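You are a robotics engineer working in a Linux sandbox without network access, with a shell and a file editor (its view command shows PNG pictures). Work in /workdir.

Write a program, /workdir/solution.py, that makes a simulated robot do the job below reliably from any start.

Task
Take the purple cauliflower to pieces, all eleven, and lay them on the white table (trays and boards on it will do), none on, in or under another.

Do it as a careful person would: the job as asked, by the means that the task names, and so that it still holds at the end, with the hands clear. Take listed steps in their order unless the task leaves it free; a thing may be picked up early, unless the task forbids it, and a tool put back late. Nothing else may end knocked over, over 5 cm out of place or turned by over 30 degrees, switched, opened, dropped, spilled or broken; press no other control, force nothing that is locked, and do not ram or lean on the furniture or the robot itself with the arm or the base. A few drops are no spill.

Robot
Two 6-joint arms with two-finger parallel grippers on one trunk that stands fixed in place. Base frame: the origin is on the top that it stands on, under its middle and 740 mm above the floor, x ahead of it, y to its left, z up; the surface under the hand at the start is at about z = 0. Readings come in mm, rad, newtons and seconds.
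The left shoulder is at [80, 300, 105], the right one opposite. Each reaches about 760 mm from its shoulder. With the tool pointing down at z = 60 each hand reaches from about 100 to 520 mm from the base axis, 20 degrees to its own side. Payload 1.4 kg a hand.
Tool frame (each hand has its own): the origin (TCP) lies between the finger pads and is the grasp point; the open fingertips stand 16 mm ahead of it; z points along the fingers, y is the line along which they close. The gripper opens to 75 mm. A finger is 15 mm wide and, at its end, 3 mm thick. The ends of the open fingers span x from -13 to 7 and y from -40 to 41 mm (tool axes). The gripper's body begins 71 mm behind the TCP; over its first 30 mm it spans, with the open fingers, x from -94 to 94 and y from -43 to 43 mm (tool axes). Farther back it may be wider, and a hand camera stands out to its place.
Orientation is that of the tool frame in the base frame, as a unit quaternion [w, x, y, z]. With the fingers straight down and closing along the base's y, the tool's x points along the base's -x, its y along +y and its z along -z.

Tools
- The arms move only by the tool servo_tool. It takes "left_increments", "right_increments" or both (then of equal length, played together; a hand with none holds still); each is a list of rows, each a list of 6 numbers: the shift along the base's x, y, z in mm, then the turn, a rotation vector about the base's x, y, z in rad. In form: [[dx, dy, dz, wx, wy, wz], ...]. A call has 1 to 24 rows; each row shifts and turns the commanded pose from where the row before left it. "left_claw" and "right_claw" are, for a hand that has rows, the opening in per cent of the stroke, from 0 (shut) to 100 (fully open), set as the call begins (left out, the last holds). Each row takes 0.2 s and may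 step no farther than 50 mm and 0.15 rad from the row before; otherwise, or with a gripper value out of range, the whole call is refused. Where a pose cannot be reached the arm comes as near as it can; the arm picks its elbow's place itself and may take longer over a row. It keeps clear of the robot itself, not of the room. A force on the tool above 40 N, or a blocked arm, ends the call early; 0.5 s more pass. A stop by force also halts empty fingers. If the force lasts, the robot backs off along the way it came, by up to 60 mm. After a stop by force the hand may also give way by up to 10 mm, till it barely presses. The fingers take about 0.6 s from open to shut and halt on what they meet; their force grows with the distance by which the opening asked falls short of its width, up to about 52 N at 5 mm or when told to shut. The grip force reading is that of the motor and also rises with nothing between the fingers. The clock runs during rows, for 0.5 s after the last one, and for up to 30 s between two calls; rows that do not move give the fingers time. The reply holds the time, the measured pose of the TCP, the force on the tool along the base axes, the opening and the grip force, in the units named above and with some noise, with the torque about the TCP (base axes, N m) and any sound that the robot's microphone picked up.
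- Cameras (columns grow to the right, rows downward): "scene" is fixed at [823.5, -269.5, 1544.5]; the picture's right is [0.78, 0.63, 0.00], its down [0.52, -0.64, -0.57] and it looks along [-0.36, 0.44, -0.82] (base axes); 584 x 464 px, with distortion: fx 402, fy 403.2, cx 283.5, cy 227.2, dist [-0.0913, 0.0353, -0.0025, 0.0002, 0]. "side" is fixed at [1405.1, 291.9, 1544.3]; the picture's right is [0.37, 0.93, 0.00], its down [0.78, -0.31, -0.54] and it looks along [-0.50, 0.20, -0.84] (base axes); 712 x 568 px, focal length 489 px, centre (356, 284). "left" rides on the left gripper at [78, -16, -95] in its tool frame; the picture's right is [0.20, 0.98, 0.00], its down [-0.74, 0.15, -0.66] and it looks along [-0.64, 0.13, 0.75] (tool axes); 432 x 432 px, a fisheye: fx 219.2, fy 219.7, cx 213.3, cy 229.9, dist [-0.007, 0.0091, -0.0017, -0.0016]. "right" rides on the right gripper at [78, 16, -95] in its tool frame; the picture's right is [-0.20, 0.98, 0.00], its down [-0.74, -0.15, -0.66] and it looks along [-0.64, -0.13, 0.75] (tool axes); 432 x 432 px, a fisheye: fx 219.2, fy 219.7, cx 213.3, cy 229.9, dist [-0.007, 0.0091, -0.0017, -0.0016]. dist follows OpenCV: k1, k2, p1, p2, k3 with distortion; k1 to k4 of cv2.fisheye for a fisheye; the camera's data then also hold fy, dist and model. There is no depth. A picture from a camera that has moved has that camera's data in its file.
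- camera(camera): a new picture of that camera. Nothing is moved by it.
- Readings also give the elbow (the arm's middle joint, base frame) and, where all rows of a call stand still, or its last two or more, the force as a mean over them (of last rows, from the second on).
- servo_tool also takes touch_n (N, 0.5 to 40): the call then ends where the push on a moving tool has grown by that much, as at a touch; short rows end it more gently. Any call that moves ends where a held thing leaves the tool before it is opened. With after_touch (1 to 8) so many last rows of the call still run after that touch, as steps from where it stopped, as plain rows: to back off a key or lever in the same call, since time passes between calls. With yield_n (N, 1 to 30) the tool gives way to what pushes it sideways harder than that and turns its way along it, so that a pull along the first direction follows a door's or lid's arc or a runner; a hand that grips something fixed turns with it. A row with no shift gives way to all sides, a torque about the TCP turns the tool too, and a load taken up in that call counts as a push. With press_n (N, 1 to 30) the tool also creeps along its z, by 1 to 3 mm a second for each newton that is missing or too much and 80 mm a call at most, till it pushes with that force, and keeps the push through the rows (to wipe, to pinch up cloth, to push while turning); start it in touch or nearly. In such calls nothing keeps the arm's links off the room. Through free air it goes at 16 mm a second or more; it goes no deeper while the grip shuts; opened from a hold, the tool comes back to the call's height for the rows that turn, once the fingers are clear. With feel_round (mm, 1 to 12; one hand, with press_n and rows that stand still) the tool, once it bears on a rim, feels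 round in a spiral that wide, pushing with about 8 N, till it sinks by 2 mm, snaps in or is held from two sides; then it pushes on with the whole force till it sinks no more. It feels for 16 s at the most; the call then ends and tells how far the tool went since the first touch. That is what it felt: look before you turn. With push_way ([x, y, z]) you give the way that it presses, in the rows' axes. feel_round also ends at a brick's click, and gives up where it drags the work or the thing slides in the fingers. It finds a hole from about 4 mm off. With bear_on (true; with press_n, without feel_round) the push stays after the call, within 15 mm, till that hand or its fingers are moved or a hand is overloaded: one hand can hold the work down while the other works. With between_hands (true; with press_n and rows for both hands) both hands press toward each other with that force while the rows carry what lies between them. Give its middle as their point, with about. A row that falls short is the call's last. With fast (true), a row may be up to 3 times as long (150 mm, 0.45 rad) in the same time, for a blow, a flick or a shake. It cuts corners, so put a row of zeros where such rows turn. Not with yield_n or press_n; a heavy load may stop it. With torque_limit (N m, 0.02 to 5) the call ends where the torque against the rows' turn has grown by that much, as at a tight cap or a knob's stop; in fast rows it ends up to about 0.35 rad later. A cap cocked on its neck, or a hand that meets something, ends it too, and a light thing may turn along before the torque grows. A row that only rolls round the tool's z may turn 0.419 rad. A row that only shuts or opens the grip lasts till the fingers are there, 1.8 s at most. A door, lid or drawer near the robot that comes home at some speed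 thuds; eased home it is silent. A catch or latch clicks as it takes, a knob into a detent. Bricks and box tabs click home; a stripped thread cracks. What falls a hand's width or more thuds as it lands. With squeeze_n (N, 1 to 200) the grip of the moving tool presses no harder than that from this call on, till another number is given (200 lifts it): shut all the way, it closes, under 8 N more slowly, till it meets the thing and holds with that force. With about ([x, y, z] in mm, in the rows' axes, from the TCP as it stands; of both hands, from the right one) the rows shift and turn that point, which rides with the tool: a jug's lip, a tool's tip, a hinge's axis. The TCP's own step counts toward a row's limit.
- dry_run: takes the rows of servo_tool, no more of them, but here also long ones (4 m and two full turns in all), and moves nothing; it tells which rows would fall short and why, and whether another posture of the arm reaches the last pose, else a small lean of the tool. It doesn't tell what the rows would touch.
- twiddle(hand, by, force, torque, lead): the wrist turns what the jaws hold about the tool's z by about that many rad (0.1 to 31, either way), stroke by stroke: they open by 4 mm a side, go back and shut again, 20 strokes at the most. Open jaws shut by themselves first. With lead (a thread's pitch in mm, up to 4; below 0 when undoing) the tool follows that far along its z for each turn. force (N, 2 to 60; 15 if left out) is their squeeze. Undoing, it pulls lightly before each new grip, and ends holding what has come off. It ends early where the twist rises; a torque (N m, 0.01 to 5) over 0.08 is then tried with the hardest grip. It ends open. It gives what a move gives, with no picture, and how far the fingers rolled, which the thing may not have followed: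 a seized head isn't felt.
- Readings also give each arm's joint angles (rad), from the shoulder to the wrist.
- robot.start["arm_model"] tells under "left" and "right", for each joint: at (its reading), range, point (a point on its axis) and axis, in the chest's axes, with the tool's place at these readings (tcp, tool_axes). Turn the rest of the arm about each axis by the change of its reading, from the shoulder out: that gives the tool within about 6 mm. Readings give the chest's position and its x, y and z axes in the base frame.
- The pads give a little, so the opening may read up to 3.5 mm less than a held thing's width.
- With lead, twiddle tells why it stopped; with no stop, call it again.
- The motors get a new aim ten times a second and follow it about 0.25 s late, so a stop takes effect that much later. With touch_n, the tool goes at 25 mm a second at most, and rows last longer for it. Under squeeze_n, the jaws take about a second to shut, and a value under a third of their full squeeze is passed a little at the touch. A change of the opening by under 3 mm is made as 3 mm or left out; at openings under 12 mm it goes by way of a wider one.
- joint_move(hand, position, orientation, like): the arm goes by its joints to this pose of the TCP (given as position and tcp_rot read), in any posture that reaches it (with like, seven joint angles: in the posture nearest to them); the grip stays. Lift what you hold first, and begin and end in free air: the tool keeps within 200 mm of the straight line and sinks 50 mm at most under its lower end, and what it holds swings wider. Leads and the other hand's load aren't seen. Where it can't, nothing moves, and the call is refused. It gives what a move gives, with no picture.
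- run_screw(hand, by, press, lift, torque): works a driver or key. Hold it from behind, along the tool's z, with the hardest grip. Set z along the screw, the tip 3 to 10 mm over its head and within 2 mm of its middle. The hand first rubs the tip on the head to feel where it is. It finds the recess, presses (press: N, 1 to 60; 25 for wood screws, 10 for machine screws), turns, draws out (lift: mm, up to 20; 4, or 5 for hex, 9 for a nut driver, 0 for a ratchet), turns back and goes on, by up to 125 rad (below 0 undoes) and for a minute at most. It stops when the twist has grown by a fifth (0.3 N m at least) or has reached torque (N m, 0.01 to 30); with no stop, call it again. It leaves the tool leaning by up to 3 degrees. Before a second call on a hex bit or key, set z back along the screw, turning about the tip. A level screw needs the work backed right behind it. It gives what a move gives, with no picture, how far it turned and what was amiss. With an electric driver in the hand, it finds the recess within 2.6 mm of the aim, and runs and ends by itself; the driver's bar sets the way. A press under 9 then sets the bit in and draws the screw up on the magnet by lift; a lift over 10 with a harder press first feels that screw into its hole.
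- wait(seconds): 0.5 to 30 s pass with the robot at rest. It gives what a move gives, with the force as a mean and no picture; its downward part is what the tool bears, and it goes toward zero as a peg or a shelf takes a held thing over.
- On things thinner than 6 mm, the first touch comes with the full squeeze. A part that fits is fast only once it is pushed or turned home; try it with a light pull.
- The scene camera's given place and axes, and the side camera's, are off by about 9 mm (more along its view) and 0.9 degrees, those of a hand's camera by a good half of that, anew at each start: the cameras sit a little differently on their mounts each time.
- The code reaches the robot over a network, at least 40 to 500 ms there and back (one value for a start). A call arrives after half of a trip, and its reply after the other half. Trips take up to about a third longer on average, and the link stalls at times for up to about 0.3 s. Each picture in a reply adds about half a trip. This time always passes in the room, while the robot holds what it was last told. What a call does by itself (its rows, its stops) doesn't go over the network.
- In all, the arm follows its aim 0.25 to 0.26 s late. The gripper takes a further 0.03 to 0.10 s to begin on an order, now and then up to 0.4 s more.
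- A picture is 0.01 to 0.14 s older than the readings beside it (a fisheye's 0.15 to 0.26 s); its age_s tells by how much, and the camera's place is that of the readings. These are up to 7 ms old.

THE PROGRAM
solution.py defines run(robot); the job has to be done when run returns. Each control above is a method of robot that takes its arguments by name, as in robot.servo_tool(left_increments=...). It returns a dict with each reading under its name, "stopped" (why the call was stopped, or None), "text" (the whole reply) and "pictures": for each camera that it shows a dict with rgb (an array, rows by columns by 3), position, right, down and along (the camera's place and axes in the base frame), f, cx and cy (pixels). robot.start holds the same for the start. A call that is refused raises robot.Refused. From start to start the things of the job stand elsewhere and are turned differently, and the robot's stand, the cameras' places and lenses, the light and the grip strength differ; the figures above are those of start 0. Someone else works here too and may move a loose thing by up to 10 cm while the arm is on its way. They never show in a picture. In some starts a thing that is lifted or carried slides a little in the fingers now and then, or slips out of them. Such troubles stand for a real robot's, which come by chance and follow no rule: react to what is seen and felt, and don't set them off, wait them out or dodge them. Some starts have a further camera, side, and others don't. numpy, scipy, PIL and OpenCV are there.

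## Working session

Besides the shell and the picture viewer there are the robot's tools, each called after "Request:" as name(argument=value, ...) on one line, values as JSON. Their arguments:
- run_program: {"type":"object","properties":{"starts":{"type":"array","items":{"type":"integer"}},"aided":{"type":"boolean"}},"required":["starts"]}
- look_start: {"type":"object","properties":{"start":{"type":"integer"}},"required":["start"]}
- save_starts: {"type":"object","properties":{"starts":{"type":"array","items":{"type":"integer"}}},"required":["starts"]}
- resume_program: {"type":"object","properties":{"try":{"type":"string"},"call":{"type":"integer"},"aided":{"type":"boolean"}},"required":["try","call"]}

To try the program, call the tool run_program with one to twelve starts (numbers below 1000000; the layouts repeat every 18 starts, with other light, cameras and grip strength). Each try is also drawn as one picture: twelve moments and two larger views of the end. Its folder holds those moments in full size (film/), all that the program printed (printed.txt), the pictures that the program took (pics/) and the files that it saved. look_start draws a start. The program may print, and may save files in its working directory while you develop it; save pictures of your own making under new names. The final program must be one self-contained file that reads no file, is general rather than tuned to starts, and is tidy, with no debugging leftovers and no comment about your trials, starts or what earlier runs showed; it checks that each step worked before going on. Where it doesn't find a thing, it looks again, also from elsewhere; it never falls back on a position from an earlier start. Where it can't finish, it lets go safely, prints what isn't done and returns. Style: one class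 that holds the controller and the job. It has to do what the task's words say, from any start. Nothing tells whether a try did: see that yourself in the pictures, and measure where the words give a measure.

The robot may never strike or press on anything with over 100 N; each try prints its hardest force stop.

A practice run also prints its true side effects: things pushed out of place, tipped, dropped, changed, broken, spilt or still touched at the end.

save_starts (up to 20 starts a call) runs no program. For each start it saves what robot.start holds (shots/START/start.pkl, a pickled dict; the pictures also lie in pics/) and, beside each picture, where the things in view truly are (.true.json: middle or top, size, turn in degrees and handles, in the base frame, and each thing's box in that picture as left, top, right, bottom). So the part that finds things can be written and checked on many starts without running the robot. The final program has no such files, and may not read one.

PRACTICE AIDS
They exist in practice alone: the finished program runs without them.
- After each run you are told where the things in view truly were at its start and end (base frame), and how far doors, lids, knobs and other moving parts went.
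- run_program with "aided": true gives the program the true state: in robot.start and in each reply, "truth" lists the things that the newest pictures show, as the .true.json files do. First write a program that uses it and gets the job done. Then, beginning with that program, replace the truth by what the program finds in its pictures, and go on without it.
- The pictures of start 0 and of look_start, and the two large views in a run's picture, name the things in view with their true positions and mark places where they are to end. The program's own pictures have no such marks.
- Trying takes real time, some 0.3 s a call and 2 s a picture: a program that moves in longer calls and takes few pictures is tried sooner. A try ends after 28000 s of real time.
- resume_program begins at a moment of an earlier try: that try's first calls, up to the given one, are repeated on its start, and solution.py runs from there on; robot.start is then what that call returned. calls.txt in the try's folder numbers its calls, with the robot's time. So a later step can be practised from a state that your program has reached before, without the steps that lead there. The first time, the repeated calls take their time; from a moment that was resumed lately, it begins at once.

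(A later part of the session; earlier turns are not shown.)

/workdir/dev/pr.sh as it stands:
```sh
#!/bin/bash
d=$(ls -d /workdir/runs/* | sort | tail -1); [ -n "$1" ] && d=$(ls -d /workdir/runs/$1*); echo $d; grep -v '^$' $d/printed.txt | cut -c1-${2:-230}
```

View /workdir/tmp/m.png

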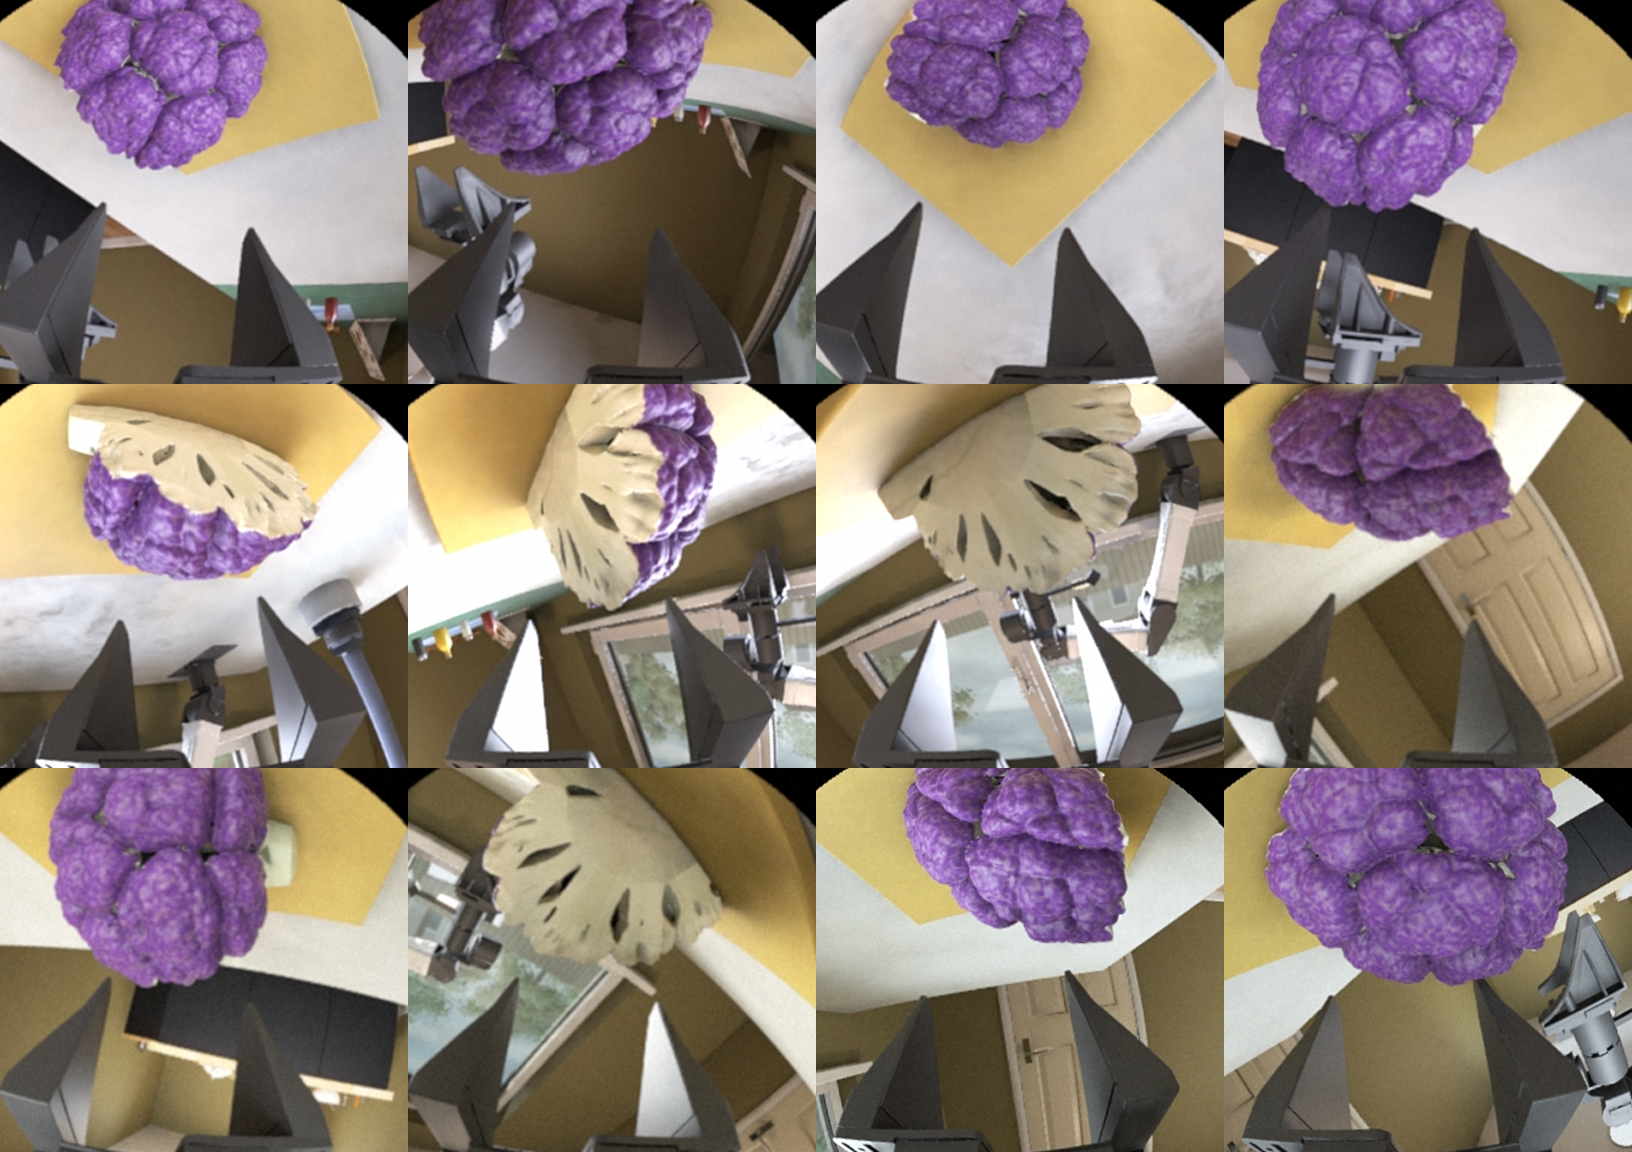

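```bash
cd /workdir; for r in 016 017 018 019 020 021 022; do dev/pr.sh $r 170 | grep -v -E '^(left|right|chest|time)' | tail -32; done
```

```text
/workdir/runs/016_start2
 right t 3.2 inM [-75.5 -15.8  74.1] z [0.52, 0.09, -0.85] y [0.0, -0.99, -0.11] F [-0.6 -1.3  0.2] M [0.04, 0.02, -0.01] gap 41.0 gf 0.1
 right t 6.7 inM [-58.5 -13.7  44.5] z [0.58, -0.01, -0.82] y [-0.01, -1.0, 0.0] F [-0.8 -1.1 -0.1] M [-0.01, 0.07, 0.01] gap 41.0 gf 0.0
 right t 10.8 inM [-58.5 -12.7  45.8] z [0.57, 0.0, -0.82] y [0.01, -1.0, 0.0] F [-0.8 -1.1 -0.1] M [-0.01, 0.03, 0.02] gap 41.0 gf 0.1
 right t 15.0 inM [-43.3 -13.4  23.3] z [0.58, -0.01, -0.82] y [0.0, -1.0, 0.01] F [-1.6  0.1  1. ] M [0.04, -0.03, -0.01] gap 41.0 gf 0.2
at stem right t 16.5 inM [-38.4 -14.7  16.6] z [0.57, 0.0, -0.82] y [0.0, -1.0, -0.0] F [-1.9  0.2  1.6] M [0.05, -0.01, 0.02] gap 41.0 gf 0.1
   core [ 11. -20.  19.] 117.0 0 9 odd: []
closed right t 19.4 inM [-37.5 -14.   16.6] z [0.57, 0.0, -0.82] y [0.0, -1.0, -0.0] F [-2.3  0.2  3.6] M [-0.02, 0.06, 0.01] gap 21.4 gf 42.3
   core [ 13. -20.  19.] 117.0 0 9 odd: []
 right t 19.4 inM [-37.3 -14.1  16.5] z [0.58, 0.0, -0.82] y [0.0, -1.0, -0.0] F [-2.3  0.2  3.6] M [-0.02, 0.06, 0.01] gap 21.4 gf 42.3
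KEEP /workdir/dev/s2_hold.pkl after call 19
above left t 32.2 inM [ 74.7 -21.1  64.3] z [-0.71, -0.0, -0.71] y [0.01, -1.0, -0.0] F [0.2 0.7 0.9] M [-0.0, -0.02, -0.05] gap 50.0 gf 0.1
down left t 33.3 inM [ 72.5 -21.2  63.5] z [-0.71, -0.0, -0.71] y [0.01, -1.0, -0.0] F [ 1.3  0.5 -0.4] M [0.04, -0.03, -0.01] gap 50.0 gf 0.0
down left t 34.5 inM [ 68.8 -20.8  62. ] z [-0.71, -0.0, -0.71] y [0.01, -1.0, -0.0] F [ 1.2 -0.2 -0.2] M [0.0, -0.04, 0.0] gap 50.0 gf 0.0
down left t 35.6 inM [ 68.2 -21.6  60.1] z [-0.7, -0.01, -0.71] y [0.01, -1.0, -0.0] F [4.  0.9 2.1] M [-0.05, -0.04, 0.08] gap 50.0 gf 0.1
down left t 36.8 inM [ 67.8 -21.8  59. ] z [-0.7, -0.01, -0.71] y [0.01, -1.0, 0.0] F [7.3 0.8 5.9] M [-0.12, -0.04, 0.12] gap 49.8 gf 0.1
 left t 36.8 inM [ 68.2 -21.8  57.7] z [-0.7, -0.01, -0.71] y [0.01, -1.0, 0.01] F [7.3 0.8 5.9] M [-0.12, -0.04, 0.12] gap 49.8 gf 0.1
closed left t 40.7 inM [ 67.2 -22.6  56.8] z [-0.7, -0.01, -0.72] y [0.01, -1.0, 0.0] F [5.6 0.5 4. ] M [-0.12, -0.05, 0.08] gap 30.4 gf 20.9
   core [  0. -21.  20.] 117.0 0 10 odd: []
KEEP /workdir/dev/s2_B.pkl after call 38
/workdir/runs/017_start2
pull | l p[ 66.5 -23.8  74.1] F[-11.   3.  -9.] M[-0.26, -0.09, 0.15] g29.8/22 | r p[-55.1  -8.   17.1] F[11. -2.  6.] M[0.35, -0.04, -0.27] g21.0/54 
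pull 0 | l p[ 67.  -25.   79.2] F[-14.   3. -11.] M[-0.23, -0.06, 0.16] g29.8/21 | r p[-55.8  -8.   20.1] F[14. -3.  8.] M[0.41, -0.13, -0.27] g20.8/53 
pull 1 | l p[ 92.5 -25.7  79.5] F[-4.  1. -4.] M[0.0, -0.01, 0.04] g0.0/43 | r p[-59.7  -8.3  21.8] F[12. -1. 14.] M[0.14, 0.67, 0.03] g20.6/52 stopped in row 4 (left han
   core [  0. -19.  26.] 118.0 5 10 odd: []
/workdir/runs/018_start2
pull | l p[ 68.3 -24.1  72.8] F[-12.   3. -10.] M[-0.19, -0.15, 0.14] g22.2/48 | r p[-54.5  -8.6  19.4] F[11. -2.  7.] M[0.34, -0.11, -0.32] g21.0/54 
pull 0 | l p[ 70.2 -24.3  76.5] F[-14.   3. -12.] M[-0.29, -0.19, 0.12] g22.2/47 | r p[-54.1  -7.9  21.6] F[14. -2.  9.] M[0.45, -0.2, -0.29] g20.8/54 
pull 1 | l p[ 71.2 -24.6  80.2] F[-17.   3. -14.] M[-0.34, -0.21, 0.21] g22.2/47 | r p[-55.3  -7.1  24.2] F[17. -3. 10.] M[0.52, -0.21, -0.35] g20.8/53 
pull 2 | l p[ 74.5 -24.7  90.7] F[-18.   3. -14.] M[-0.2, -0.08, 0.08] g20.2/50 | r p[-57.8  -7.2  25.6] F[19. -3. 12.] M[0.33, -0.27, -0.32] g20.8/53 
   core [  3. -21.  44.] 117.0 10 10 odd: []
pull 3 | l p[ 75.5 -25.3  92.4] F[-21.   3. -15.] M[-0.26, -0.08, 0.15] g20.2/50 | r p[-59.6  -7.   26.9] F[20. -2. 17.] M[0.4, 0.27, -0.45] g20.6/52 
pull 4 | l p[113.5 -28.7  86. ] F[ 0. -0. -4.] M[0.0, 0.04, 0.03] g20.2/50 | r p[-66.5  -7.1  30.7] F[15.  0. 26.] M[0.1, 0.42, 0.03] g0.0/39 stopped in row 4 (right hand
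   core [ 49. -30.  30.] 118.0 17 10 odd: []
/workdir/runs/019_start2
above left t 32.8 inM [ 79.4 -38.3  58.6] z [-0.68, 0.18, -0.71] y [-0.12, -0.98, -0.14] F [ 3.1 -1.   3.5] M [0.03, 0.14, -0.05] gap 0.0 gf 42.4
down left t 33.9 inM [ 78.6 -37.9  58.6] z [-0.68, 0.18, -0.71] y [-0.12, -0.98, -0.14] F [17.8 -1.5 15.3] M [0.05, 0.17, -0.01] gap 0.0 gf 43.2
down left t 35.1 inM [ 77.4 -38.   58.6] z [-0.68, 0.18, -0.71] y [-0.12, -0.98, -0.14] F [21.9 -2.1 19.4] M [0.05, 0.2, -0.03] gap 0.0 gf 43.0
down left t 36.2 inM [ 76.1 -38.1  58.4] z [-0.68, 0.18, -0.71] y [-0.12, -0.98, -0.14] F [24.7 -3.1 21.6] M [-0.03, 0.24, -0.05] gap 0.0 gf 43.1
down left t 37.4 inM [ 74.3 -37.6  58.2] z [-0.68, 0.18, -0.71] y [-0.11, -0.98, -0.14] F [27.  -3.9 25.3] M [0.02, 0.28, -0.06] gap 0.0 gf 42.9
STOP time: 38.5
stops so far: 1, the hardest at 53 N
stopped in row 3 (left hand): the force on the tool passed its limit at 53 N (the readings are from after the stop); the commanded pose is now the measured one
down left t 38.5 inM [ 74.7 -39.3  60.8] z [-0.68, 0.17, -0.71] y [-0.12, -0.99, -0.13] F [29.1 -4.6 26.7] M [0.01, 0.06, 0.03] gap 0.4 gf 2.4
 left t 38.5 inM [ 74.6 -39.   60.6] z [-0.69, 0.17, -0.71] y [-0.11, -0.99, -0.13] F [29.1 -4.6 26.7] M [0.01, 0.06, 0.03] gap 0.4 gf 2.4
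KEEP /workdir/dev/s2_pry.pkl after call 18
open 13 | l p[ 75.2 -42.2  59.9] F[ 4. -2.  3.] M[0.02, 0.04, -0.01] g13.2/0 | r p[-56.3 -10.7  17.2] F[-4.  1.  3.] M[-0.05, -0.01, 0.13] g21.4/41 stops so far: 1, the h
   core [ -6. -19.  20.] 118.0 0 10 odd: []
open 17 | l p[ 74.7 -43.2  59.9] F[ 4. -2.  3.] M[0.04, 0.07, -0.01] g17.2/0 | r p[-56.2 -10.6  17.2] F[-4.  1.  3.] M[-0.03, 0.0, 0.12] g21.2/41 stops so far: 1, the har
   core [ -6. -19.  20.] 118.0 0 10 odd: []
open 21 | l p[ 75.  -44.2  59.6] F[ 4. -2.  3.] M[0.05, 0.03, -0.02] g21.0/0 | r p[-56.2 -10.5  17.1] F[-4.  2.  3.] M[-0.03, 0.03, 0.17] g21.2/41 stops so far: 1, the ha
   core [ -6. -18.  20.] 119.0 0 10 odd: []
open 25 | l p[ 74.9 -45.3  59.7] F[ 4. -2.  3.] M[0.03, 0.04, 0.02] g24.8/0 | r p[-56.2 -10.3  17.1] F[-4.  1.  3.] M[-0.04, 0.02, 0.17] g21.2/42 stops so far: 1, the har
   core [ -6. -18.  20.] 119.0 0 10 odd: []
open 30 | l p[ 75.  -46.2  59.5] F[ 4. -3.  3.] M[0.08, 0.05, -0.06] g29.6/0 | r p[-56.2 -10.1  17.2] F[-4.  1.  3.] M[-0.05, 0.01, 0.23] g21.2/41 stops so far: 1, the ha
   core [ -5. -17.  20.] 120.0 0 10 odd: []
open 36 | l p[ 75.3 -47.2  59.4] F[ 4. -3.  4.] M[0.06, 0.1, -0.03] g35.6/0 | r p[-56.2  -9.9  17.2] F[-4.  1.  3.] M[-0.03, -0.03, 0.21] g21.2/41 stops so far: 1, the ha
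   core [ -6. -15.  20.] 121.0 0 10 odd: []
I 10 [-28.3 -18.8  58.9] [-1.   0.1 30.8] 
I 11 [-28.1 -18.7  58.7] [-0.8  0.  34. ] 
   core [  1. -19.  19.] 85.0 0 10 odd: []
E 0 [ 26.5 -55.2  67.2] [ 1.4 -0.5  5.2] 
E 1 [ 26.  -56.3  66.5] [ 2.5 -1.7  9.4] 
E 2 [ 26.  -56.8  66. ] [ 2.4 -1.4 11.1] 
E 3 [ 27.1 -60.2  52.3] [ 1.1 -1.6  6.7] 
E 4 [ 28.7 -60.3  47.8] [ 0.  -0.8  1.5] 
E 5 [ 28.9 -60.1  42.4] [ 0.2 -0.5  1. ] 
E 6 [ 29.3 -60.3  40.4] [ 0.9 -1.8  6.4] 
E 7 [ 29.5 -60.7  38.9] [ 1.6 -1.9  9.7] 
E 8 [ 29.6 -61.2  38.1] [ 1.9 -1.6 12.1] 
E 9 [ 29.7 -60.7  37.6] [ 2.1 -1.3 14.1] 
E 10 [ 29.9 -61.2  37.1] [ 1.7 -1.6 16.2] 
E 11 [ 29.8 -61.3  36.5] [ 1.4 -1.2 17.9] 
E 12 [ 29.9 -61.7  36. ] [ 1.6 -1.  20.1] 
E 13 [ 30.2 -61.9  35.4] [ 1.4 -0.6 21.9] 
E 14 [ 30.  -62.1  34.7] [ 1.2 -0.5 24. ] 
E 15 [ 29.7 -62.4  33.6] [ 0.6  0.1 25.2] 
   core [ -5. -12.  20.] 94.0 0 10 odd: []
B 0 [ 59.9 -20.3  66.7] [-0.   0.3  1.8] 
B 1 [ 59.9 -19.9  66.2] [-1.3 -0.2  7.3] 
B 2 [ 59.9 -19.8  65.7] [-1.  -0.3 12.5] 
B 3 [ 60.  -20.1  65.2] [-1.2 -0.  15.9] 
B 4 [ 60.3 -20.2  64.8] [-1.1  0.4 18.5] 
B 5 [ 60.3 -20.3  64.5] [-0.9  0.3 21.4] 
B 6 [ 60.5 -20.1  64. ] [-0.   0.9 24. ] 
B 7 [ 62.  -20.1  62.7] [ 0.3  1.1 26.6] 
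B 8 [ 62.1 -20.   60.8] [ 0.6  0.9 29.2] 
B 9 [ 61.7 -20.3  59.7] [ 1.1  1.1 31.1] 
B 10 [ 61.6 -20.6  59.4] [ 1.3  1.7 34.3] 
   core [ -0. -20.  20.] 93.0 0 10 odd: []
/workdir/runs/021_start2
pull | l p[ 66.1 -22.7  77. ] F[-14.   2.  -8.] M[-0.19, -0.14, 0.13] g22.2/48 | r p[-60.6  -7.4  29.5] F[13. -1.  6.] M[0.29, -0.15, -0.33] g20.8/54 
pull 0 | l p[ 66.8 -22.3  80.9] F[-16.   2.  -9.] M[-0.22, -0.18, 0.06] g22.0/47 | r p[-61.4  -7.2  32.4] F[16. -1.  7.] M[0.37, -0.21, -0.33] g20.8/54 
pull 1 | l p[ 67.4 -23.   86.2] F[-20.   3. -10.] M[-0.3, -0.16, 0.2] g22.2/47 | r p[-62.7  -5.2  36.5] F[19. -2.  9.] M[0.43, -0.23, -0.36] g20.8/53 
pull 2 | l p[ 68.4 -23.1  91.9] F[-23.   3. -11.] M[-0.31, -0.11, 0.18] g22.0/47 | r p[-63.8  -4.5  40.9] F[22. -3. 10.] M[0.37, -0.22, -0.36] g20.8/54 
   core [ -2. -16.  56.] 116.0 7 10 odd: []
pull 3 | l p[ 96.2 -22.   86.9] F[-10.   1.  -4.] M[-0.02, -0.04, 0.05] g0.0/43 | r p[-94.1  -7.2  13.3] F[11. -1.  5.] M[0.0, 0.03, 0.03] g0.0/39 stopped in row 4 (left 
   core [ -8. -16.  20.] 135.0 0 10 odd: []
/workdir/runs/022_start2
pull | l p[ 67.4 -23.   56.7] F[-0.  0. -0.] M[-0.13, -0.03, 0.01] g30.4/21 | r p[-49.3 -12.3  17. ] F[-2.  0.  4.] M[0.07, -0.04, -0.05] g21.4/42 
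twist 0 1 | l p[ 67.6 -23.   57.4] F[ 0.  1. -0.] M[-0.32, -0.02, -0.16] g30.4/20 | r p[-49.1 -12.4  17.2] F[-3. -0.  4.] M[0.12, -0.05, 0.0] g21.2/41 
twist 1 3 | l p[ 67.2 -23.5  58.7] F[0. 1. 0.] M[-0.52, 0.03, -0.22] g30.4/21 | r p[-49.2 -12.5  17.5] F[-3. -1.  5.] M[0.21, -0.02, 0.06] g21.2/41 
twist 2 7 | l p[ 67.6 -23.6  59.7] F[1. 2. 1.] M[-0.5, -0.03, -0.24] g30.4/21 | r p[-49.  -12.8  17.9] F[-3. -1.  5.] M[0.24, -0.04, 0.05] g21.2/41 
   core [  1. -22.  22.] 117.0 3 10 odd: []
twist 3 10 | l p[ 68.1 -23.5  60.2] F[-0.  1. -0.] M[-0.6, -0.03, -0.23] g30.6/21 | r p[-48.4 -12.8  18.4] F[-3. -0.  5.] M[0.21, 0.0, 0.0] g21.2/40 
twist 4 14 | l p[ 68.6 -23.4  60.7] F[1. 2. 1.] M[-0.63, 0.03, -0.21] g30.8/23 | r p[-48.1 -12.9  18.9] F[-3. -1.  5.] M[0.27, -0.02, -0.03] g21.2/41 
twist 5 17 | l p[ 69.  -23.   60.6] F[-0.  2.  1.] M[-0.58, -0.05, -0.21] g31.2/24 | r p[-48.1 -13.4  19. ] F[-2. -1.  5.] M[0.28, 0.0, -0.01] g21.2/41 
   core [  2. -23.  22.] 117.0 5 10 odd: []
twist 6 19 | l p[ 68.9 -22.9  61. ] F[2. 2. 3.] M[-0.75, 0.01, -0.35] g31.2/26 | r p[-48.1 -13.6  19.4] F[-4. -1.  6.] M[0.24, -0.01, 0.07] g21.2/41 
twist 7 23 | l p[ 69.4 -21.9  60.8] F[-0.  1.  1.] M[-0.73, -0.11, -0.34] g31.6/27 | r p[-47.7 -13.6  19.3] F[-3. -1.  5.] M[0.29, 0.02, 0.03] g21.2/41 
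twist 8 26 | l p[ 69.8 -20.9  60.5] F[0. 1. 2.] M[-0.63, -0.04, -0.39] g31.6/28 | r p[-47.6 -13.7  19.5] F[-4. -1.  5.] M[0.25, -0.03, 0.1] g21.2/41 
   core [  3. -23.  24.] 118.0 6 10 odd: []
twist 9 34 | l p[ 69.1 -18.9  60.6] F[0. 1. 1.] M[-0.06, -0.08, -0.02] g31.6/27 | r p[-48.6 -14.5  18.7] F[-2.  0.  2.] M[-0.18, -0.07, -0.04] g21.2/41 heard: pop
   core [  2. -23.  22.] 119.0 4 10 odd: [([52, -26, 48], 122.0, 12)]
KEEP /workdir/dev/s2_pop.pkl after call 16
```

```bash
cd /workdir; for r in 012 013 014 015 ; do dev/pr.sh $r 150 | grep -v -E '^(left|right|chest|time)' | tail -22; done; cat dev/e8.py dev/e9.py | cut -c1-220
```

```text
/workdir/runs/012_start4
pull | l p[ 68.  -24.3  57.4] F[0. 0. 2.] M[-0.08, -0.03, 0.07] g30.6/22 | r p[-50.3 -12.   18.3] F[-2.  0.  3.] M[-0.02, 0.03, -0.1] g20.4/53 
twist 0 1 | l p[ 68.4 -24.5  57.6] F[0. 1. 1.] M[-0.47, -0.02, -0.12] g30.6/22 | r p[-50.  -12.1  18.6] F[-2. -1.  3.] M[0.18, -0.1, -0.12] g20.4/52 
twist 1 5 | l p[ 69.4 -24.7  58. ] F[1. 1. 0.] M[-0.51, -0.06, -0.16] g30.6/23 | r p[-49.1 -12.5  19.3] F[-2. -0.  2.] M[0.12, -0.09, -0.04] g20.1/52 
twist 2 9 | l p[ 70.5 -24.6  57.5] F[2. 3. 1.] M[-0.6, -0.01, -0.2] g30.9/23 | r p[-49.  -12.7  19.5] F[-2. -1.  2.] M[0.21, -0.1, -0.03] g20.1/52 
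   core [  2. -22.  20.] 87.0 3 10 odd: []
twist 3 14 | l p[ 70.8 -24.3  57.4] F[2. 3. 2.] M[-0.65, -0.02, -0.2] g31.3/25 | r p[-49.  -12.9  19.7] F[-2. -1.  2.] M[0.19, -0.09, -0.07] g20.1/52 
twist 4 18 | l p[ 71.  -24.1  57.1] F[4. 4. 3.] M[-0.76, -0.03, -0.23] g31.3/28 | r p[-48.9 -13.4  19.7] F[-3. -1.  4.] M[0.25, -0.09, -0.02] g20.1/51
twist 5 22 | l p[ 71.5 -22.8  56.6] F[4. 3. 2.] M[-0.78, -0.0, -0.32] g31.6/28 | r p[-49.  -13.6  19.8] F[-4. -1.  4.] M[0.24, -0.05, 0.0] g20.1/51 
   core [  2. -23.  22.] 88.0 4 10 odd: []
twist 6 27 | l p[ 71.8 -21.7  56.4] F[4. 4. 3.] M[-0.71, 0.04, -0.39] g32.0/26 | r p[-49.  -13.9  19.8] F[-4. -2.  4.] M[0.24, -0.07, 0.07] g20.1/52 
twist 7 29 | l p[ 71.7 -22.3  57.2] F[4. 5. 3.] M[-1.07, -0.1, -0.59] g32.3/27 | r p[-49.  -14.4  20.6] F[-6. -2.  7.] M[0.32, -0.05, 0.03] g20.1/52 
twist 8 31 | l p[ 71.3 -23.   58.7] F[5. 6. 5.] M[-1.38, -0.35, -0.68] g32.6/30 | r p[-49.7 -15.5  22.4] F[-8. -2.  9.] M[0.53, 0.02, 0.0] g20.1/50 
   core [  2. -25.  24.] 90.0 7 10 odd: []
twist 9 41 | l p[ 70. -23.  60.] F[3. 3. 3.] M[-0.49, 0.1, -0.3] g32.3/20 | r p[-50.3 -18.1  21.9] F[-6. -1.  5.] M[0.0, -0.04, -0.01] g19.4/46 heard:
twist 10 44 | l p[ 69.4 -22.8  61.2] F[4. 3. 4.] M[-0.72, 0.09, -0.42] g32.0/23 | r p[-50.7 -18.6  21.7] F[-7. -1.  8.] M[-0.0, -0.11, 0.06] g19.0/45 
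twist 11 48 | l p[ 68.7 -22.4  63. ] F[5. 4. 5.] M[-0.75, 0.15, -0.48] g32.0/24 | r p[-51.6 -19.4  21.7] F[-9. -1.  8.] M[0.05, -0.12, 0.03] g18.4/61 
   core [  0. -26.  22.] 94.0 7 10 odd: [([51, -27, 53], 93.0, 27)]
twist 12 52 | l p[ 68.2 -22.6  64.9] F[5. 3. 5.] M[-0.8, 0.12, -0.56] g32.3/24 | r p[-51.8 -19.9  21.6] F[-10.  -1.   9.] M[-0.01, -0.13, 0.08] g18.0/
twist 13 56 | l p[ 67.6 -23.1  66.8] F[6. 4. 6.] M[-0.88, 0.09, -0.61] g32.3/25 | r p[-52.2 -20.6  22.1] F[-10.  -2.  10.] M[-0.03, -0.19, 0.17] g18.0
   core [  0. -27.  24.] 96.0 9 10 odd: [([51, -26, 57], 94.0, 36)]
/workdir/runs/013_start4
open 6 | l p[ 68.1 -21.8  59. ] F[ 1. -0.  1.] M[-0.05, -0.01, 0.04] g39.8/1 | r p[-49.9 -11.3  18.5] F[-2.  0.  2.] M[-0.04, -0.01, 0.01] g20.4/53 ta
   core [  1. -20.  20.] 87.0 1 10 odd: []
  shut | l p[ 68.2 -21.1  59.5] F[-1. -1.  0.] M[-0.03, -0.02, 0.04] g33.7/8 | r p[-49.9 -11.2  18.5] F[-1.  1.  1.] M[-0.1, -0.05, 0.0] g20.4/53 
open 0 | l p[ 67.4 -20.8  59.8] F[-1. -1.  1.] M[0.01, -0.05, 0.0] g39.8/1 | r p[-49.8 -11.   18.5] F[-1.  1.  1.] M[-0.12, 0.01, 0.01] g20.4/53 taken
   core [  1. -20.  20.] 87.0 1 10 odd: []
  shut | l p[ 67.3 -20.5  59.6] F[ 2. -0.  3.] M[-0.03, 0.01, -0.01] g33.0/9 | r p[-49.8 -11.   18.5] F[-2.  0.  1.] M[-0.1, 0.0, 0.03] g20.4/53 
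open -6 | l p[ 66.8 -21.6  56.6] F[ 0. -0.  1.] M[-0.18, -0.11, 0.18] g39.8/0 | r p[-50.2 -11.1  18.4] F[-1.  0.  1.] M[-0.21, -0.05, -0.17] g20.1/52 
   core [  1. -20.  20.] 87.0 1 10 odd: []
  shut | l p[ 66.  -21.9  55.8] F[11.  1. 13.] M[-0.15, -0.06, 0.12] g37.7/6 | r p[-50.9 -11.3  18.5] F[-5.  1.  6.] M[-0.23, -0.01, -0.1] g20.1/52 
KEEP /workdir/dev/s_B2.pkl after call 18
/workdir/runs/014_start4
sq | l p[ 66.9 -23.4  57.4] F[5. 1. 6.] M[-0.29, -0.03, -0.06] g27.5/31 | r p[-50.3 -11.9  18.4] F[-4. -0.  4.] M[0.08, -0.05, -0.08] g20.4/53 
twist 0 -3 | l p[ 66.4 -24.2  58.2] F[4. 1. 6.] M[-0.15, 0.0, 0.17] g27.2/33 | r p[-50.3 -11.9  18.4] F[-3.  0.  3.] M[-0.02, -0.05, -0.29] g20.4/52 
twist 1 -7 | l p[ 65.6 -24.2  58.8] F[ 3. -0.  6.] M[0.09, -0.04, 0.26] g27.2/33 | r p[-50.3 -12.1  18.4] F[-3.  1.  3.] M[-0.27, 0.01, -0.28] g20.1/5
twist 2 -9 | l p[ 65.4 -24.1  59. ] F[ 2. -1.  6.] M[0.39, -0.03, 0.49] g27.2/33 | r p[-50.4 -12.2  18.4] F[-2.  2.  3.] M[-0.55, 0.06, -0.38] g20.1/5
   core [  1. -22.  20.] 86.0 1 10 odd: []
twist 3 -12 | l p[ 65.1 -24.3  59. ] F[ 2. -2.  7.] M[0.59, 0.02, 0.63] g27.2/33 | r p[-50.3 -13.   18.6] F[-1.  3.  1.] M[-0.67, 0.02, -0.46] g20.1/5
twist 4 -16 | l p[ 63.9 -24.9  59.4] F[ 1. -2.  6.] M[0.86, -0.02, 0.79] g27.5/35 | r p[-50.7 -13.7  18.3] F[-1.  2.  1.] M[-0.72, 0.09, -0.45] g20.1/
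twist 5 -22 | l p[ 63.2 -24.5  60.4] F[ 1. -2.  6.] M[0.66, -0.07, 0.54] g27.9/37 | r p[-50.8 -13.8  18.2] F[-1.  2.  1.] M[-0.49, -0.07, -0.34] g20.1
   core [  0. -23.  18.] 86.0 0 10 odd: []
twist 6 -27 | l p[ 62.6 -24.1  61.2] F[ 1. -1.  7.] M[0.67, -0.02, 0.48] g28.2/39 | r p[-50.9 -14.   18.2] F[-1.  2.  1.] M[-0.46, -0.12, -0.31] g20.1
twist 7 -32 | l p[ 61.8 -23.5  61.8] F[3. 1. 9.] M[0.6, -0.03, 0.49] g28.2/39 | r p[-51.  -14.1  18.1] F[-2.  1.  1.] M[-0.42, -0.17, -0.39] g20.1/52 
twist 8 -35 | l p[ 61.5 -23.5  62.1] F[ 0. -0.  7.] M[0.89, -0.12, 0.68] g27.9/38 | r p[-51.  -14.1  18. ] F[-1.  3.  2.] M[-0.68, 0.0, -0.44] g20.1/5
   core [  0. -24.  18.] 85.0 1 10 odd: []
twist 9 -37 | l p[ 61.4 -23.9  62.3] F[ 0. -2.  7.] M[1.21, 0.05, 0.93] g27.9/38 | r p[-51.1 -14.6  18. ] F[-1.  4.  2.] M[-0.9, 0.2, -0.61] g20.1/52 
twist 10 -41 | l p[ 61.2 -25.7  63. ] F[ 0. -2.  8.] M[1.29, 0.13, 1.02] g28.2/39 | r p[-50.9 -15.2  18. ] F[-1.  4.  4.] M[-0.96, 0.27, -0.77] g20.7/
twist 11 -44 | l p[ 60.6 -28.6  63.6] F[-1. -3.  6.] M[1.41, 0.19, 1.28] g28.2/39 | r p[-51.6 -18.5  18.1] F[0. 4. 2.] M[-1.14, 0.35, -0.94] g21.4/60 
   core [ -1. -31.  20.] 81.0 7 10 odd: []
   core [ -1. -31.  20.] 81.0 8 10 odd: []
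/workdir/runs/015_start4
sq | l p[ 66.8 -23.5  57.3] F[5. 1. 7.] M[-0.34, -0.09, -0.03] g27.5/31 | r p[-50.3 -11.9  18.3] F[-3. -0.  3.] M[0.08, -0.03, -0.12] g21.1/46 
pull 0 | l p[ 68.  -25.6  58.1] F[1. 1. 2.] M[-0.41, -0.09, 0.1] g27.2/33 | r p[-50.3 -12.   18.1] F[-1. -1.  4.] M[0.15, 0.08, -0.25] g21.1/46 
pull 1 | l p[ 70.5 -28.   58.3] F[-3.  2. -1.] M[-0.43, -0.12, 0.15] g27.2/33 | r p[-48.4 -14.5  17.9] F[ 2. -1.  2.] M[0.22, 0.16, -0.28] g21.1/46 
pull 2 | l p[ 74.  -29.3  58.4] F[-5.  2. -3.] M[-0.47, -0.06, 0.21] g27.2/33 | r p[-46.  -15.3  17.6] F[ 5. -2.  2.] M[0.39, 0.08, -0.32] g21.1/45 
   core [  7. -25.  20.] 86.0 2 10 odd: []
pull 3 | l p[ 78.6 -28.7  60.9] F[-6.  2. -5.] M[-0.39, 0.02, 0.28] g27.2/33 | r p[-42.4 -15.5  19.8] F[ 7. -2.  1.] M[0.38, -0.02, -0.33] g21.1/45 
pull 4 | l p[ 83.5 -30.2  64.6] F[-6.  1. -6.] M[-0.24, -0.0, 0.35] g27.2/32 | r p[-39.2 -16.7  23.6] F[ 7. -1.  2.] M[0.23, -0.15, -0.36] g20.1/40 
pull 5 | l p[ 87.  -31.5  68.4] F[-7.  1. -7.] M[-0.2, -0.01, 0.35] g27.2/32 | r p[-37.4 -17.3  27.1] F[ 8. -1.  3.] M[0.25, -0.17, -0.38] g20.1/38 
   core [ 19. -26.  30.] 88.0 7 10 odd: []
pull 6 | l p[101.2 -31.1  72.2] F[-1.  0. -3.] M[-0.06, 0.01, -0.03] g26.5/35 | r p[-49.2 -12.6  16.2] F[1. 0. 6.] M[0.01, 0.03, 0.04] g0.0/0 stopped 
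   core [ 36. -23.  26.] 85.0 11 10 odd: []
def run(robot):
    g=Dev(robot,'/workdir/dev/s2_B.pkl');M=g.M
    h='left'
    u=-g.true(h)[:3,2]
    r=both(g,{'left':(u*8,Z3)});brief(g,'pull',r);R0=g.pose(h)[1]
    for k in range(20):
        r=both(g,{'left':(Z3,u*0.06)});brief(g,'twist %d %.0f'%(k,np.degrees(rlog(g.pose(h)[1]@R0.T)@u)),r)
        if k%3==2: moved(g,g.call('camera',camera='left'))
        if r['stopped'] or r['left_finger_gap']<8 or 'pop' in r['text']: break
    moved(g,g.call('camera',camera='left'));g.call('camera',camera='right')
    g.keep('/workdir/dev/s2_pop.pkl')
    print('\n'*2500)
def run(robot):
    g=Dev(robot);M=g.M
    a=np.radians(55)
    G=M@H([-39,-13,17],frame([np.cos(a),0,-np.sin(a)],[0,-1,0]))
    h='right'
    g.tgo(h,H([0,0,40],np.eye(3))@back(G,35),right_claw=54);g.look(h);g.inM(h)
    g.tline(h,back(G,35),hold=2);g.look(h);g.settle(h,back(G,35));g.look(h);g.inM(h);g.settle(h,back(G,35));g.inM(h)
    g.shift(h,back(G,35),back(G,8),6,hold=2);g.look(h);g.settle(h,back(G,8),n=2);g.inM(h)
    g.shift(h,back(G,8),G,3,hold=2);g.settle(h,G,n=2);r=g.look(h);g.inM(h,'at stem');moved(g,r)
    r=g.claw(h,0,8,squeeze_n=45);g.inM(h,'closed');r=g.look(h);moved(g,r);g.inM(h)
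    g.keep('/workdir/dev/s2_hold.pkl')
    M=g.M=Mtruth(r)
    h='left'
    G=M@H([66,-21,57],frame([-1,0,-1],[0,-1,0]))
    g.line(h,[330,200,150])
    approach(g,h,G,50,steps=4)
    g.look(h);g.inM(h)
    g.claw(h,0,8,squeeze_n=25);g.inM(h,'closed');moved(g,g.look(h));g.look('right')
    g.keep('/workdir/dev/s2_B.pkl')
    print('\n'*2500)
```

```bash
cd /workdir; for r in 024 025 026 030 031 032 033 034 035; do dev/pr.sh $r 130 | grep -v -E '^(left|right|chest|time)' | tail -24; done
```

```text
/workdir/runs/024_start2
Traceback (most recent call last):
  File "solution.py", line 305, in run
    enter(g,h,G,46)
    ~~~~~^^^^^^^^^^
  File "solution.py", line 299, in enter
    if -G[:3,2]@r[h+'_mean force']>fmax: break
                ~^^^^^^^^^^^^^^^^^
KeyError: 'left_mean force'
/workdir/runs/025_start2
entered p [109 -16  62] Ft [ 0  0 -1] Mt [-0.01, 0.08, -0.04] g46.0/0 | F 1 M 0.06 g21.2 
closed p [109 -17  60] Ft [-1  0  0] Mt [0.02, 0.01, -0.01] g0.0/8 | F 0 M 0.04 g21.2 
KEEP /workdir/dev/s2_A.pkl after call 22
tw   0 p [109 -17  60] Ft [-1  0  0] Mt [0.02, 0.05, -0.01] g0.0/9 | F 0 M 0.03 g21.2 
   core [  0. -20.  20.] 119.0 1 10 odd: [([112, -243, 14], 179.0, 47), ([35, 77, 16], 102.0, 112)]
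/workdir/runs/026_start2
[ 68.9 -31.1 156.7   8.8  91.8   7.6]
every row is in reach ['stopped', 'text', 'every row is in reach', 'truth', 'pictures']
[ 67.4 -20.4 144.9  21.6  89.4   6.6]
every row is in reach ['stopped', 'text', 'every row is in reach', 'truth', 'pictures']
[ 66.8 -13.8 137.8  29.   88.3   5.9]
entered p [ 80 -19  44] Ft [ 0  0 -4] Mt [-0.06, -0.0, -0.01] g46.0/0 | F 1 M 0.10 g21.2 
closed p [ 79 -19  42] Ft [ 0 -1 -4] Mt [-0.23, -0.01, -0.0] g22.0/23 | F 1 M 0.17 g21.0 
KEEP /workdir/dev/s2_A.pkl after call 12
tw   2 p [ 80 -20  42] Ft [ 0 -1 -5] Mt [-0.17, -0.02, -0.2] g21.6/26 | F 1 M 0.33 g21.0 
tw   5 p [ 80 -22  42] Ft [ 0 -1 -5] Mt [-0.28, 0.0, -0.27] g21.2/25 | F 1 M 0.40 g21.0 
tw  10 p [ 79 -22  43] Ft [-1 -1 -4] Mt [-0.31, 0.08, -0.24] g21.4/25 | F 1 M 0.37 g21.0 
tw  15 p [ 78 -22  43] Ft [ 0  0 -3] Mt [-0.35, 0.04, -0.07] g21.6/26 | F 1 M 0.32 g21.0 
tw  19 p [ 78 -22  44] Ft [-1 -1 -3] Mt [-0.3, -0.03, -0.09] g21.6/26 | F 1 M 0.32 g21.0 
tw  22 p [ 78 -22  44] Ft [-1  0 -2] Mt [-0.21, 0.03, -0.31] g21.6/26 | F 0 M 0.36 g21.0 
tw  25 p [ 77 -23  44] Ft [-1  0 -4] Mt [-0.29, 0.03, -0.36] g21.6/26 | F 1 M 0.54 g21.2 
tw  29 p [ 77 -23  44] Ft [-2  0 -4] Mt [-0.22, 0.03, -0.36] g21.6/26 | F 1 M 0.44 g21.2 
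tw  34 p [ 76 -22  44] Ft [-2  0 -4] Mt [-0.27, 0.03, -0.29] g21.6/26 | F 1 M 0.41 g21.2 
tw  39 p [ 75 -22  44] Ft [-1  1 -3] Mt [-0.16, 0.05, -0.13] g21.2/24 | F 1 M 0.28 g21.2 
tw  44 p [ 65 -13  48] Ft [-3  0 -3] Mt [-0.01, -0.05, -0.0] g0.0/43 | F 1 M 0.10 g21.2 stopped in row 4 (left hand): the held thi
   core [ -2. -25.  20.] 115.0 0 10 odd: [([112, -243, 14], 179.0, 47), ([35, 77, 14], 102.0, 111)]
/workdir/runs/030_start2
[ 55.9 -18.8  46.5] 68.05042450390647
20 21.2 0.0 []
24 24.0 0.0 []
27 27.2 0.1 []
30 30.0 0.1 []
33 33.0 0.1 []
36 36.0 0.0 []
[ 57.1 -18.6  47.5] 69.40692331131773
Traceback (most recent call last):
  File "solution.py", line 326, in run
    g.claw(h,c-2.5,2);r=g.claw(h,c+ex,3);print('cmd',c+ex,r['left_finger_gap'],r['left_gripper_force'],tip(),'r %.1f'%np.linalg.no
             ~^~~~
TypeError: unsupported operand type(s) for -: 'NoneType' and 'float'
/workdir/runs/031_start2
[ 60.3 -16.4  42.7] 67.94061418286661
20 20.4 0.1 []
24 24.4 0.1 []
27 27.2 0.0 []
30 30.4 0.1 []
33 33.2 0.0 []
36 35.0 0.0 []
[ 57.6 -17.6  48. ] 69.85276830926568
cmd 36.5 35.2 0.1 [ 57.9 -17.5  48.1] r 70.1 []
cmd 37.0 36.0 0.1 [ 58.4 -17.3  47.9] r 70.2 []
cmd 37.5 36.2 0.2 [ 58.7 -16.7  47.8] r 70.3 []
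cmd 38.0 36.8 0.1 [ 59.1 -16.5  47.7] r 70.4 []
cmd 38.5 37.2 0.0 [ 59.2 -17.3  47.7] r 70.7 []
cmd 39.0 37.6 0.1 [ 59.5 -17.3  47.6] r 70.8 []
cmd 39.5 38.0 0.0 [ 59.7 -17.2  47.6] r 70.9 []
cmd 40.0 40.2 0.0 [ 60.6 -17.2  47.2] r 71.3 []
cmd 40.5 40.0 0.1 [ 61.1 -16.5  47.1] r 71.4 []
   core [  0. -19.  18.] 120.0 1 10 odd: [([113, -243, 14], 179.0, 47)]
/workdir/runs/032_start2
[ 54.2 -15.2  39.6] 61.33062831257451
20 20.4 0.2 []
23 23.2 0.1 []
26 26.2 0.0 []
29 27.8 0.1 []
[ 51.2 -15.9  43.4] 61.93543490988207
cmd 29.8 27.8 0.1 [ 51.5 -15.8  43.4] r 62.1 []
cmd 30.3 27.8 0.0 [ 51.6 -15.8  43.4] r 62.2 []
cmd 30.8 28.0 0.0 [ 51.6 -15.8  43.5] r 62.2 []
cmd 31.3 28.4 0.0 [ 52.6 -16.   43.1] r 62.7 []
cmd 31.8 28.8 0.1 [ 52.8 -15.8  43.1] r 62.7 []
cmd 32.3 29.2 0.0 [ 52.8 -15.8  43.1] r 62.7 []
cmd 32.8 29.2 0.0 [ 52.5 -15.9  43.3] r 62.7 []
cmd 33.3 29.4 0.0 [ 52.2 -15.9  43.6] r 62.8 []
cmd 33.8 29.6 0.1 [ 52.3 -15.8  43.7] r 62.9 []
cmd 34.3 30.4 0.1 [ 52.6 -16.4  44.4] r 63.6 []
cmd 34.8 30.6 0.0 [ 52.6 -16.5  44.6] r 63.8 []
cmd 35.3 31.8 0.0 [ 54.3 -14.7  45.1] r 64.9 []
   core [ -1. -19.  18.] 120.0 0 10 odd: [([113, -243, 14], 179.0, 47)]
tw  10 p [ 66 -23  59] Ft [ -1  -3 -10] Mt [-0.48, -0.03, 1.26] g22.4/48 | F 11 M 0.34 g21.4 
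   core [ -0. -23.  22.] 118.0 3 10 odd: []
tw  12 p [ 65 -24  60] Ft [ -1  -3 -11] Mt [-0.56, -0.05, 1.35] g22.4/48 | F 13 M 0.35 g21.2 
tw  15 p [ 64 -24  61] Ft [  0  -2 -11] Mt [-0.48, -0.21, 1.41] g22.4/49 | F 14 M 0.37 g21.2 
tw  16 p [ 64 -24  62] Ft [ -1  -2 -11] Mt [-0.56, -0.16, 1.49] g22.4/49 | F 15 M 0.39 g21.2 
   core [ -2. -25.  24.] 120.0 6 10 odd: []
tw  19 p [ 64 -24  63] Ft [ -1  -2 -11] Mt [-0.48, -0.12, 1.57] g22.4/49 | F 15 M 0.46 g21.2 
tw  22 p [ 64 -24  63] Ft [ -1  -2 -10] Mt [-0.43, -0.05, 1.64] g22.6/50 | F 15 M 0.42 g21.2 
tw  25 p [ 63 -23  64] Ft [ -2  -3 -12] Mt [-0.6, 0.01, 1.5] g22.6/50 | F 17 M 0.21 g20.6 
   core [ -2. -28.  26.] 124.0 9 10 odd: []
tw  28 p [ 62 -23  65] Ft [ -2  -2 -11] Mt [-0.6, -0.0, 1.52] g22.8/51 | F 18 M 0.23 g20.4 
tw  31 p [ 62 -22  65] Ft [ -1  -3 -12] Mt [-0.56, -0.12, 1.51] g22.8/51 | F 18 M 0.29 g20.0 
tw  33 p [ 62 -22  66] Ft [ -1  -3 -12] Mt [-0.6, -0.13, 1.58] g22.8/52 | F 19 M 0.32 g20.0 
   core [ -2. -31.  28.] 128.0 10 10 odd: []
tw  36 p [ 62 -22  67] Ft [ -2  -3 -12] Mt [-0.64, -0.08, 1.59] g23.0/52 | F 19 M 0.33 g19.6 
tw  38 p [ 61 -22  68] Ft [ -2  -3 -13] Mt [-0.76, 0.03, 1.75] g23.0/52 | F 19 M 0.36 g19.6 
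tw  41 p [ 61 -22  68] Ft [ -2  -4 -14] Mt [-0.6, -0.11, 1.72] g23.2/54 | F 20 M 0.38 g19.6 
   core [ -3. -35.  30.] 132.0 13 10 odd: []
tw  44 p [ 60 -21  69] Ft [ -2  -3 -13] Mt [-0.69, -0.06, 1.78] g23.2/54 | F 20 M 0.40 g19.4 
tw  46 p [ 60 -21  70] Ft [ -1  -3 -13] Mt [-0.61, -0.15, 1.85] g23.2/54 | F 21 M 0.46 g19.4 
tw  49 p [ 59 -20  70] Ft [ -2  -4 -14] Mt [-0.69, -0.12, 1.94] g23.6/55 | F 21 M 0.49 g19.4 
   core [ -4. -38.  32.] 138.0 15 10 odd: []
tw  51 p [ 59 -20  71] Ft [ -1  -4 -14] Mt [-0.69, -0.18, 1.94] g23.4/54 | F 21 M 0.52 g19.4 
   core [ -3. -39.  32.] 140.0 16 10 odd: []
/workdir/runs/034_start2
[14.1 -1.6  2.5] {'name': 'purple cauliflower', 'centre': [197.0, -20.0, 34.0], 'size': [92.0, 39.0, 39.0], 'yaw': 119.0, 'tilt': 
[ 69.1 -25.6   2.5] {'name': 'purple cauliflower', 'centre': [197.0, 39.0, 34.0], 'size': [92.0, 39.0, 39.0], 'yaw': 116.0, 'tilt'
[ 70.5 -27.3   2.5] {'name': 'purple cauliflower', 'centre': [198.0, 41.0, 34.0], 'size': [92.0, 39.0, 39.0], 'yaw': 116.0, 'tilt'
[ 77.3 -38.2   1.5] {'name': 'purple cauliflower', 'centre': [205.0, 52.0, 33.0], 'size': [92.0, 39.0, 39.0], 'yaw': 117.0, 'tilt'
KEEP /workdir/dev/s2_over.pkl after call 20
0 [79.4 -9.4 47. ] [6.1 0.6 9.8] [-5.4  3.5  8.8] 
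1 [79.5 -9.7 46.7] [ 5.5  1.4 12.8] [-6.2  4.5 10. ] 
2 [80.  -8.9 46.1] [ 5.6  1.7 16.8] [-5.6  4.6 13.2] 
3 [80.1 -8.8 45.7] [ 5.5  1.8 20.7] [-4.   3.4 13.9] 
4 [82.2 -9.3 46.3] [ 5.6  0.8 23.3] [-5.6  3.4 17.2] stops so far: 1 stopped in row 4 (right hand): the arm was blocked (hand on s
   core [  1. -20.  18.] 117.0 0 10 odd: [([60, -202, 14], 179.0, 47)]
[62.9 61.5] 
[62.9 61.5] 
[62.9 61.5] 
[62.9 61.5] 
[62.9 61.5] 
[62.9 61.5] 
[63.8 62.4] 
[63.8 62.4] 
[64.7 63.3] 
[64.7 63.3] 
[66.9 65.6] 
[67.8 66.5] 
  board fit poor 0.06489170811892829 [16  0  0 23]
edge [65.5 64.2]
KEEP /workdir/dev/s2_over2.pkl after call 53
0 [ 69.4 -12.2  42.7] [-1.1 -0.3  0.7] [-5.2  2.   9.2] 
1 [ 69.5 -12.4  39.2] [-0.8 -0.4  0.9] [-5.8  1.7 10. ] 
2 [ 70.1 -12.6  37.1] [-0.  -0.2  2.3] [-6.1  2.5  9.8] 
3 [ 70.  -12.4  36.5] [-0.2 -0.8  4.7] [-5.2  3.7 11.6] 
4 [ 70.2 -12.   35.2] [ 0.5 -1.6  9.3] [-4.2  3.6 12.8] 
5 [ 70.2 -11.5  34.7] [ 0.7 -2.5 12.2] [-6.1  3.3 15.3] 
   core [  2. -19.  18.] 117.0 0 10 odd: [([64, -198, 14], 179.0, 47)]
6 [ 70.7 -11.3  35. ] [ 1.4 -2.7 16.4] [-5.3  3.4 15.5] stops so far: 1 stopped in row 4 (right hand): the arm was blocked (hand o
   core [  2. -19.  18.] 117.0 0 10 odd: [([64, -198, 14], 179.0, 47)]
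```

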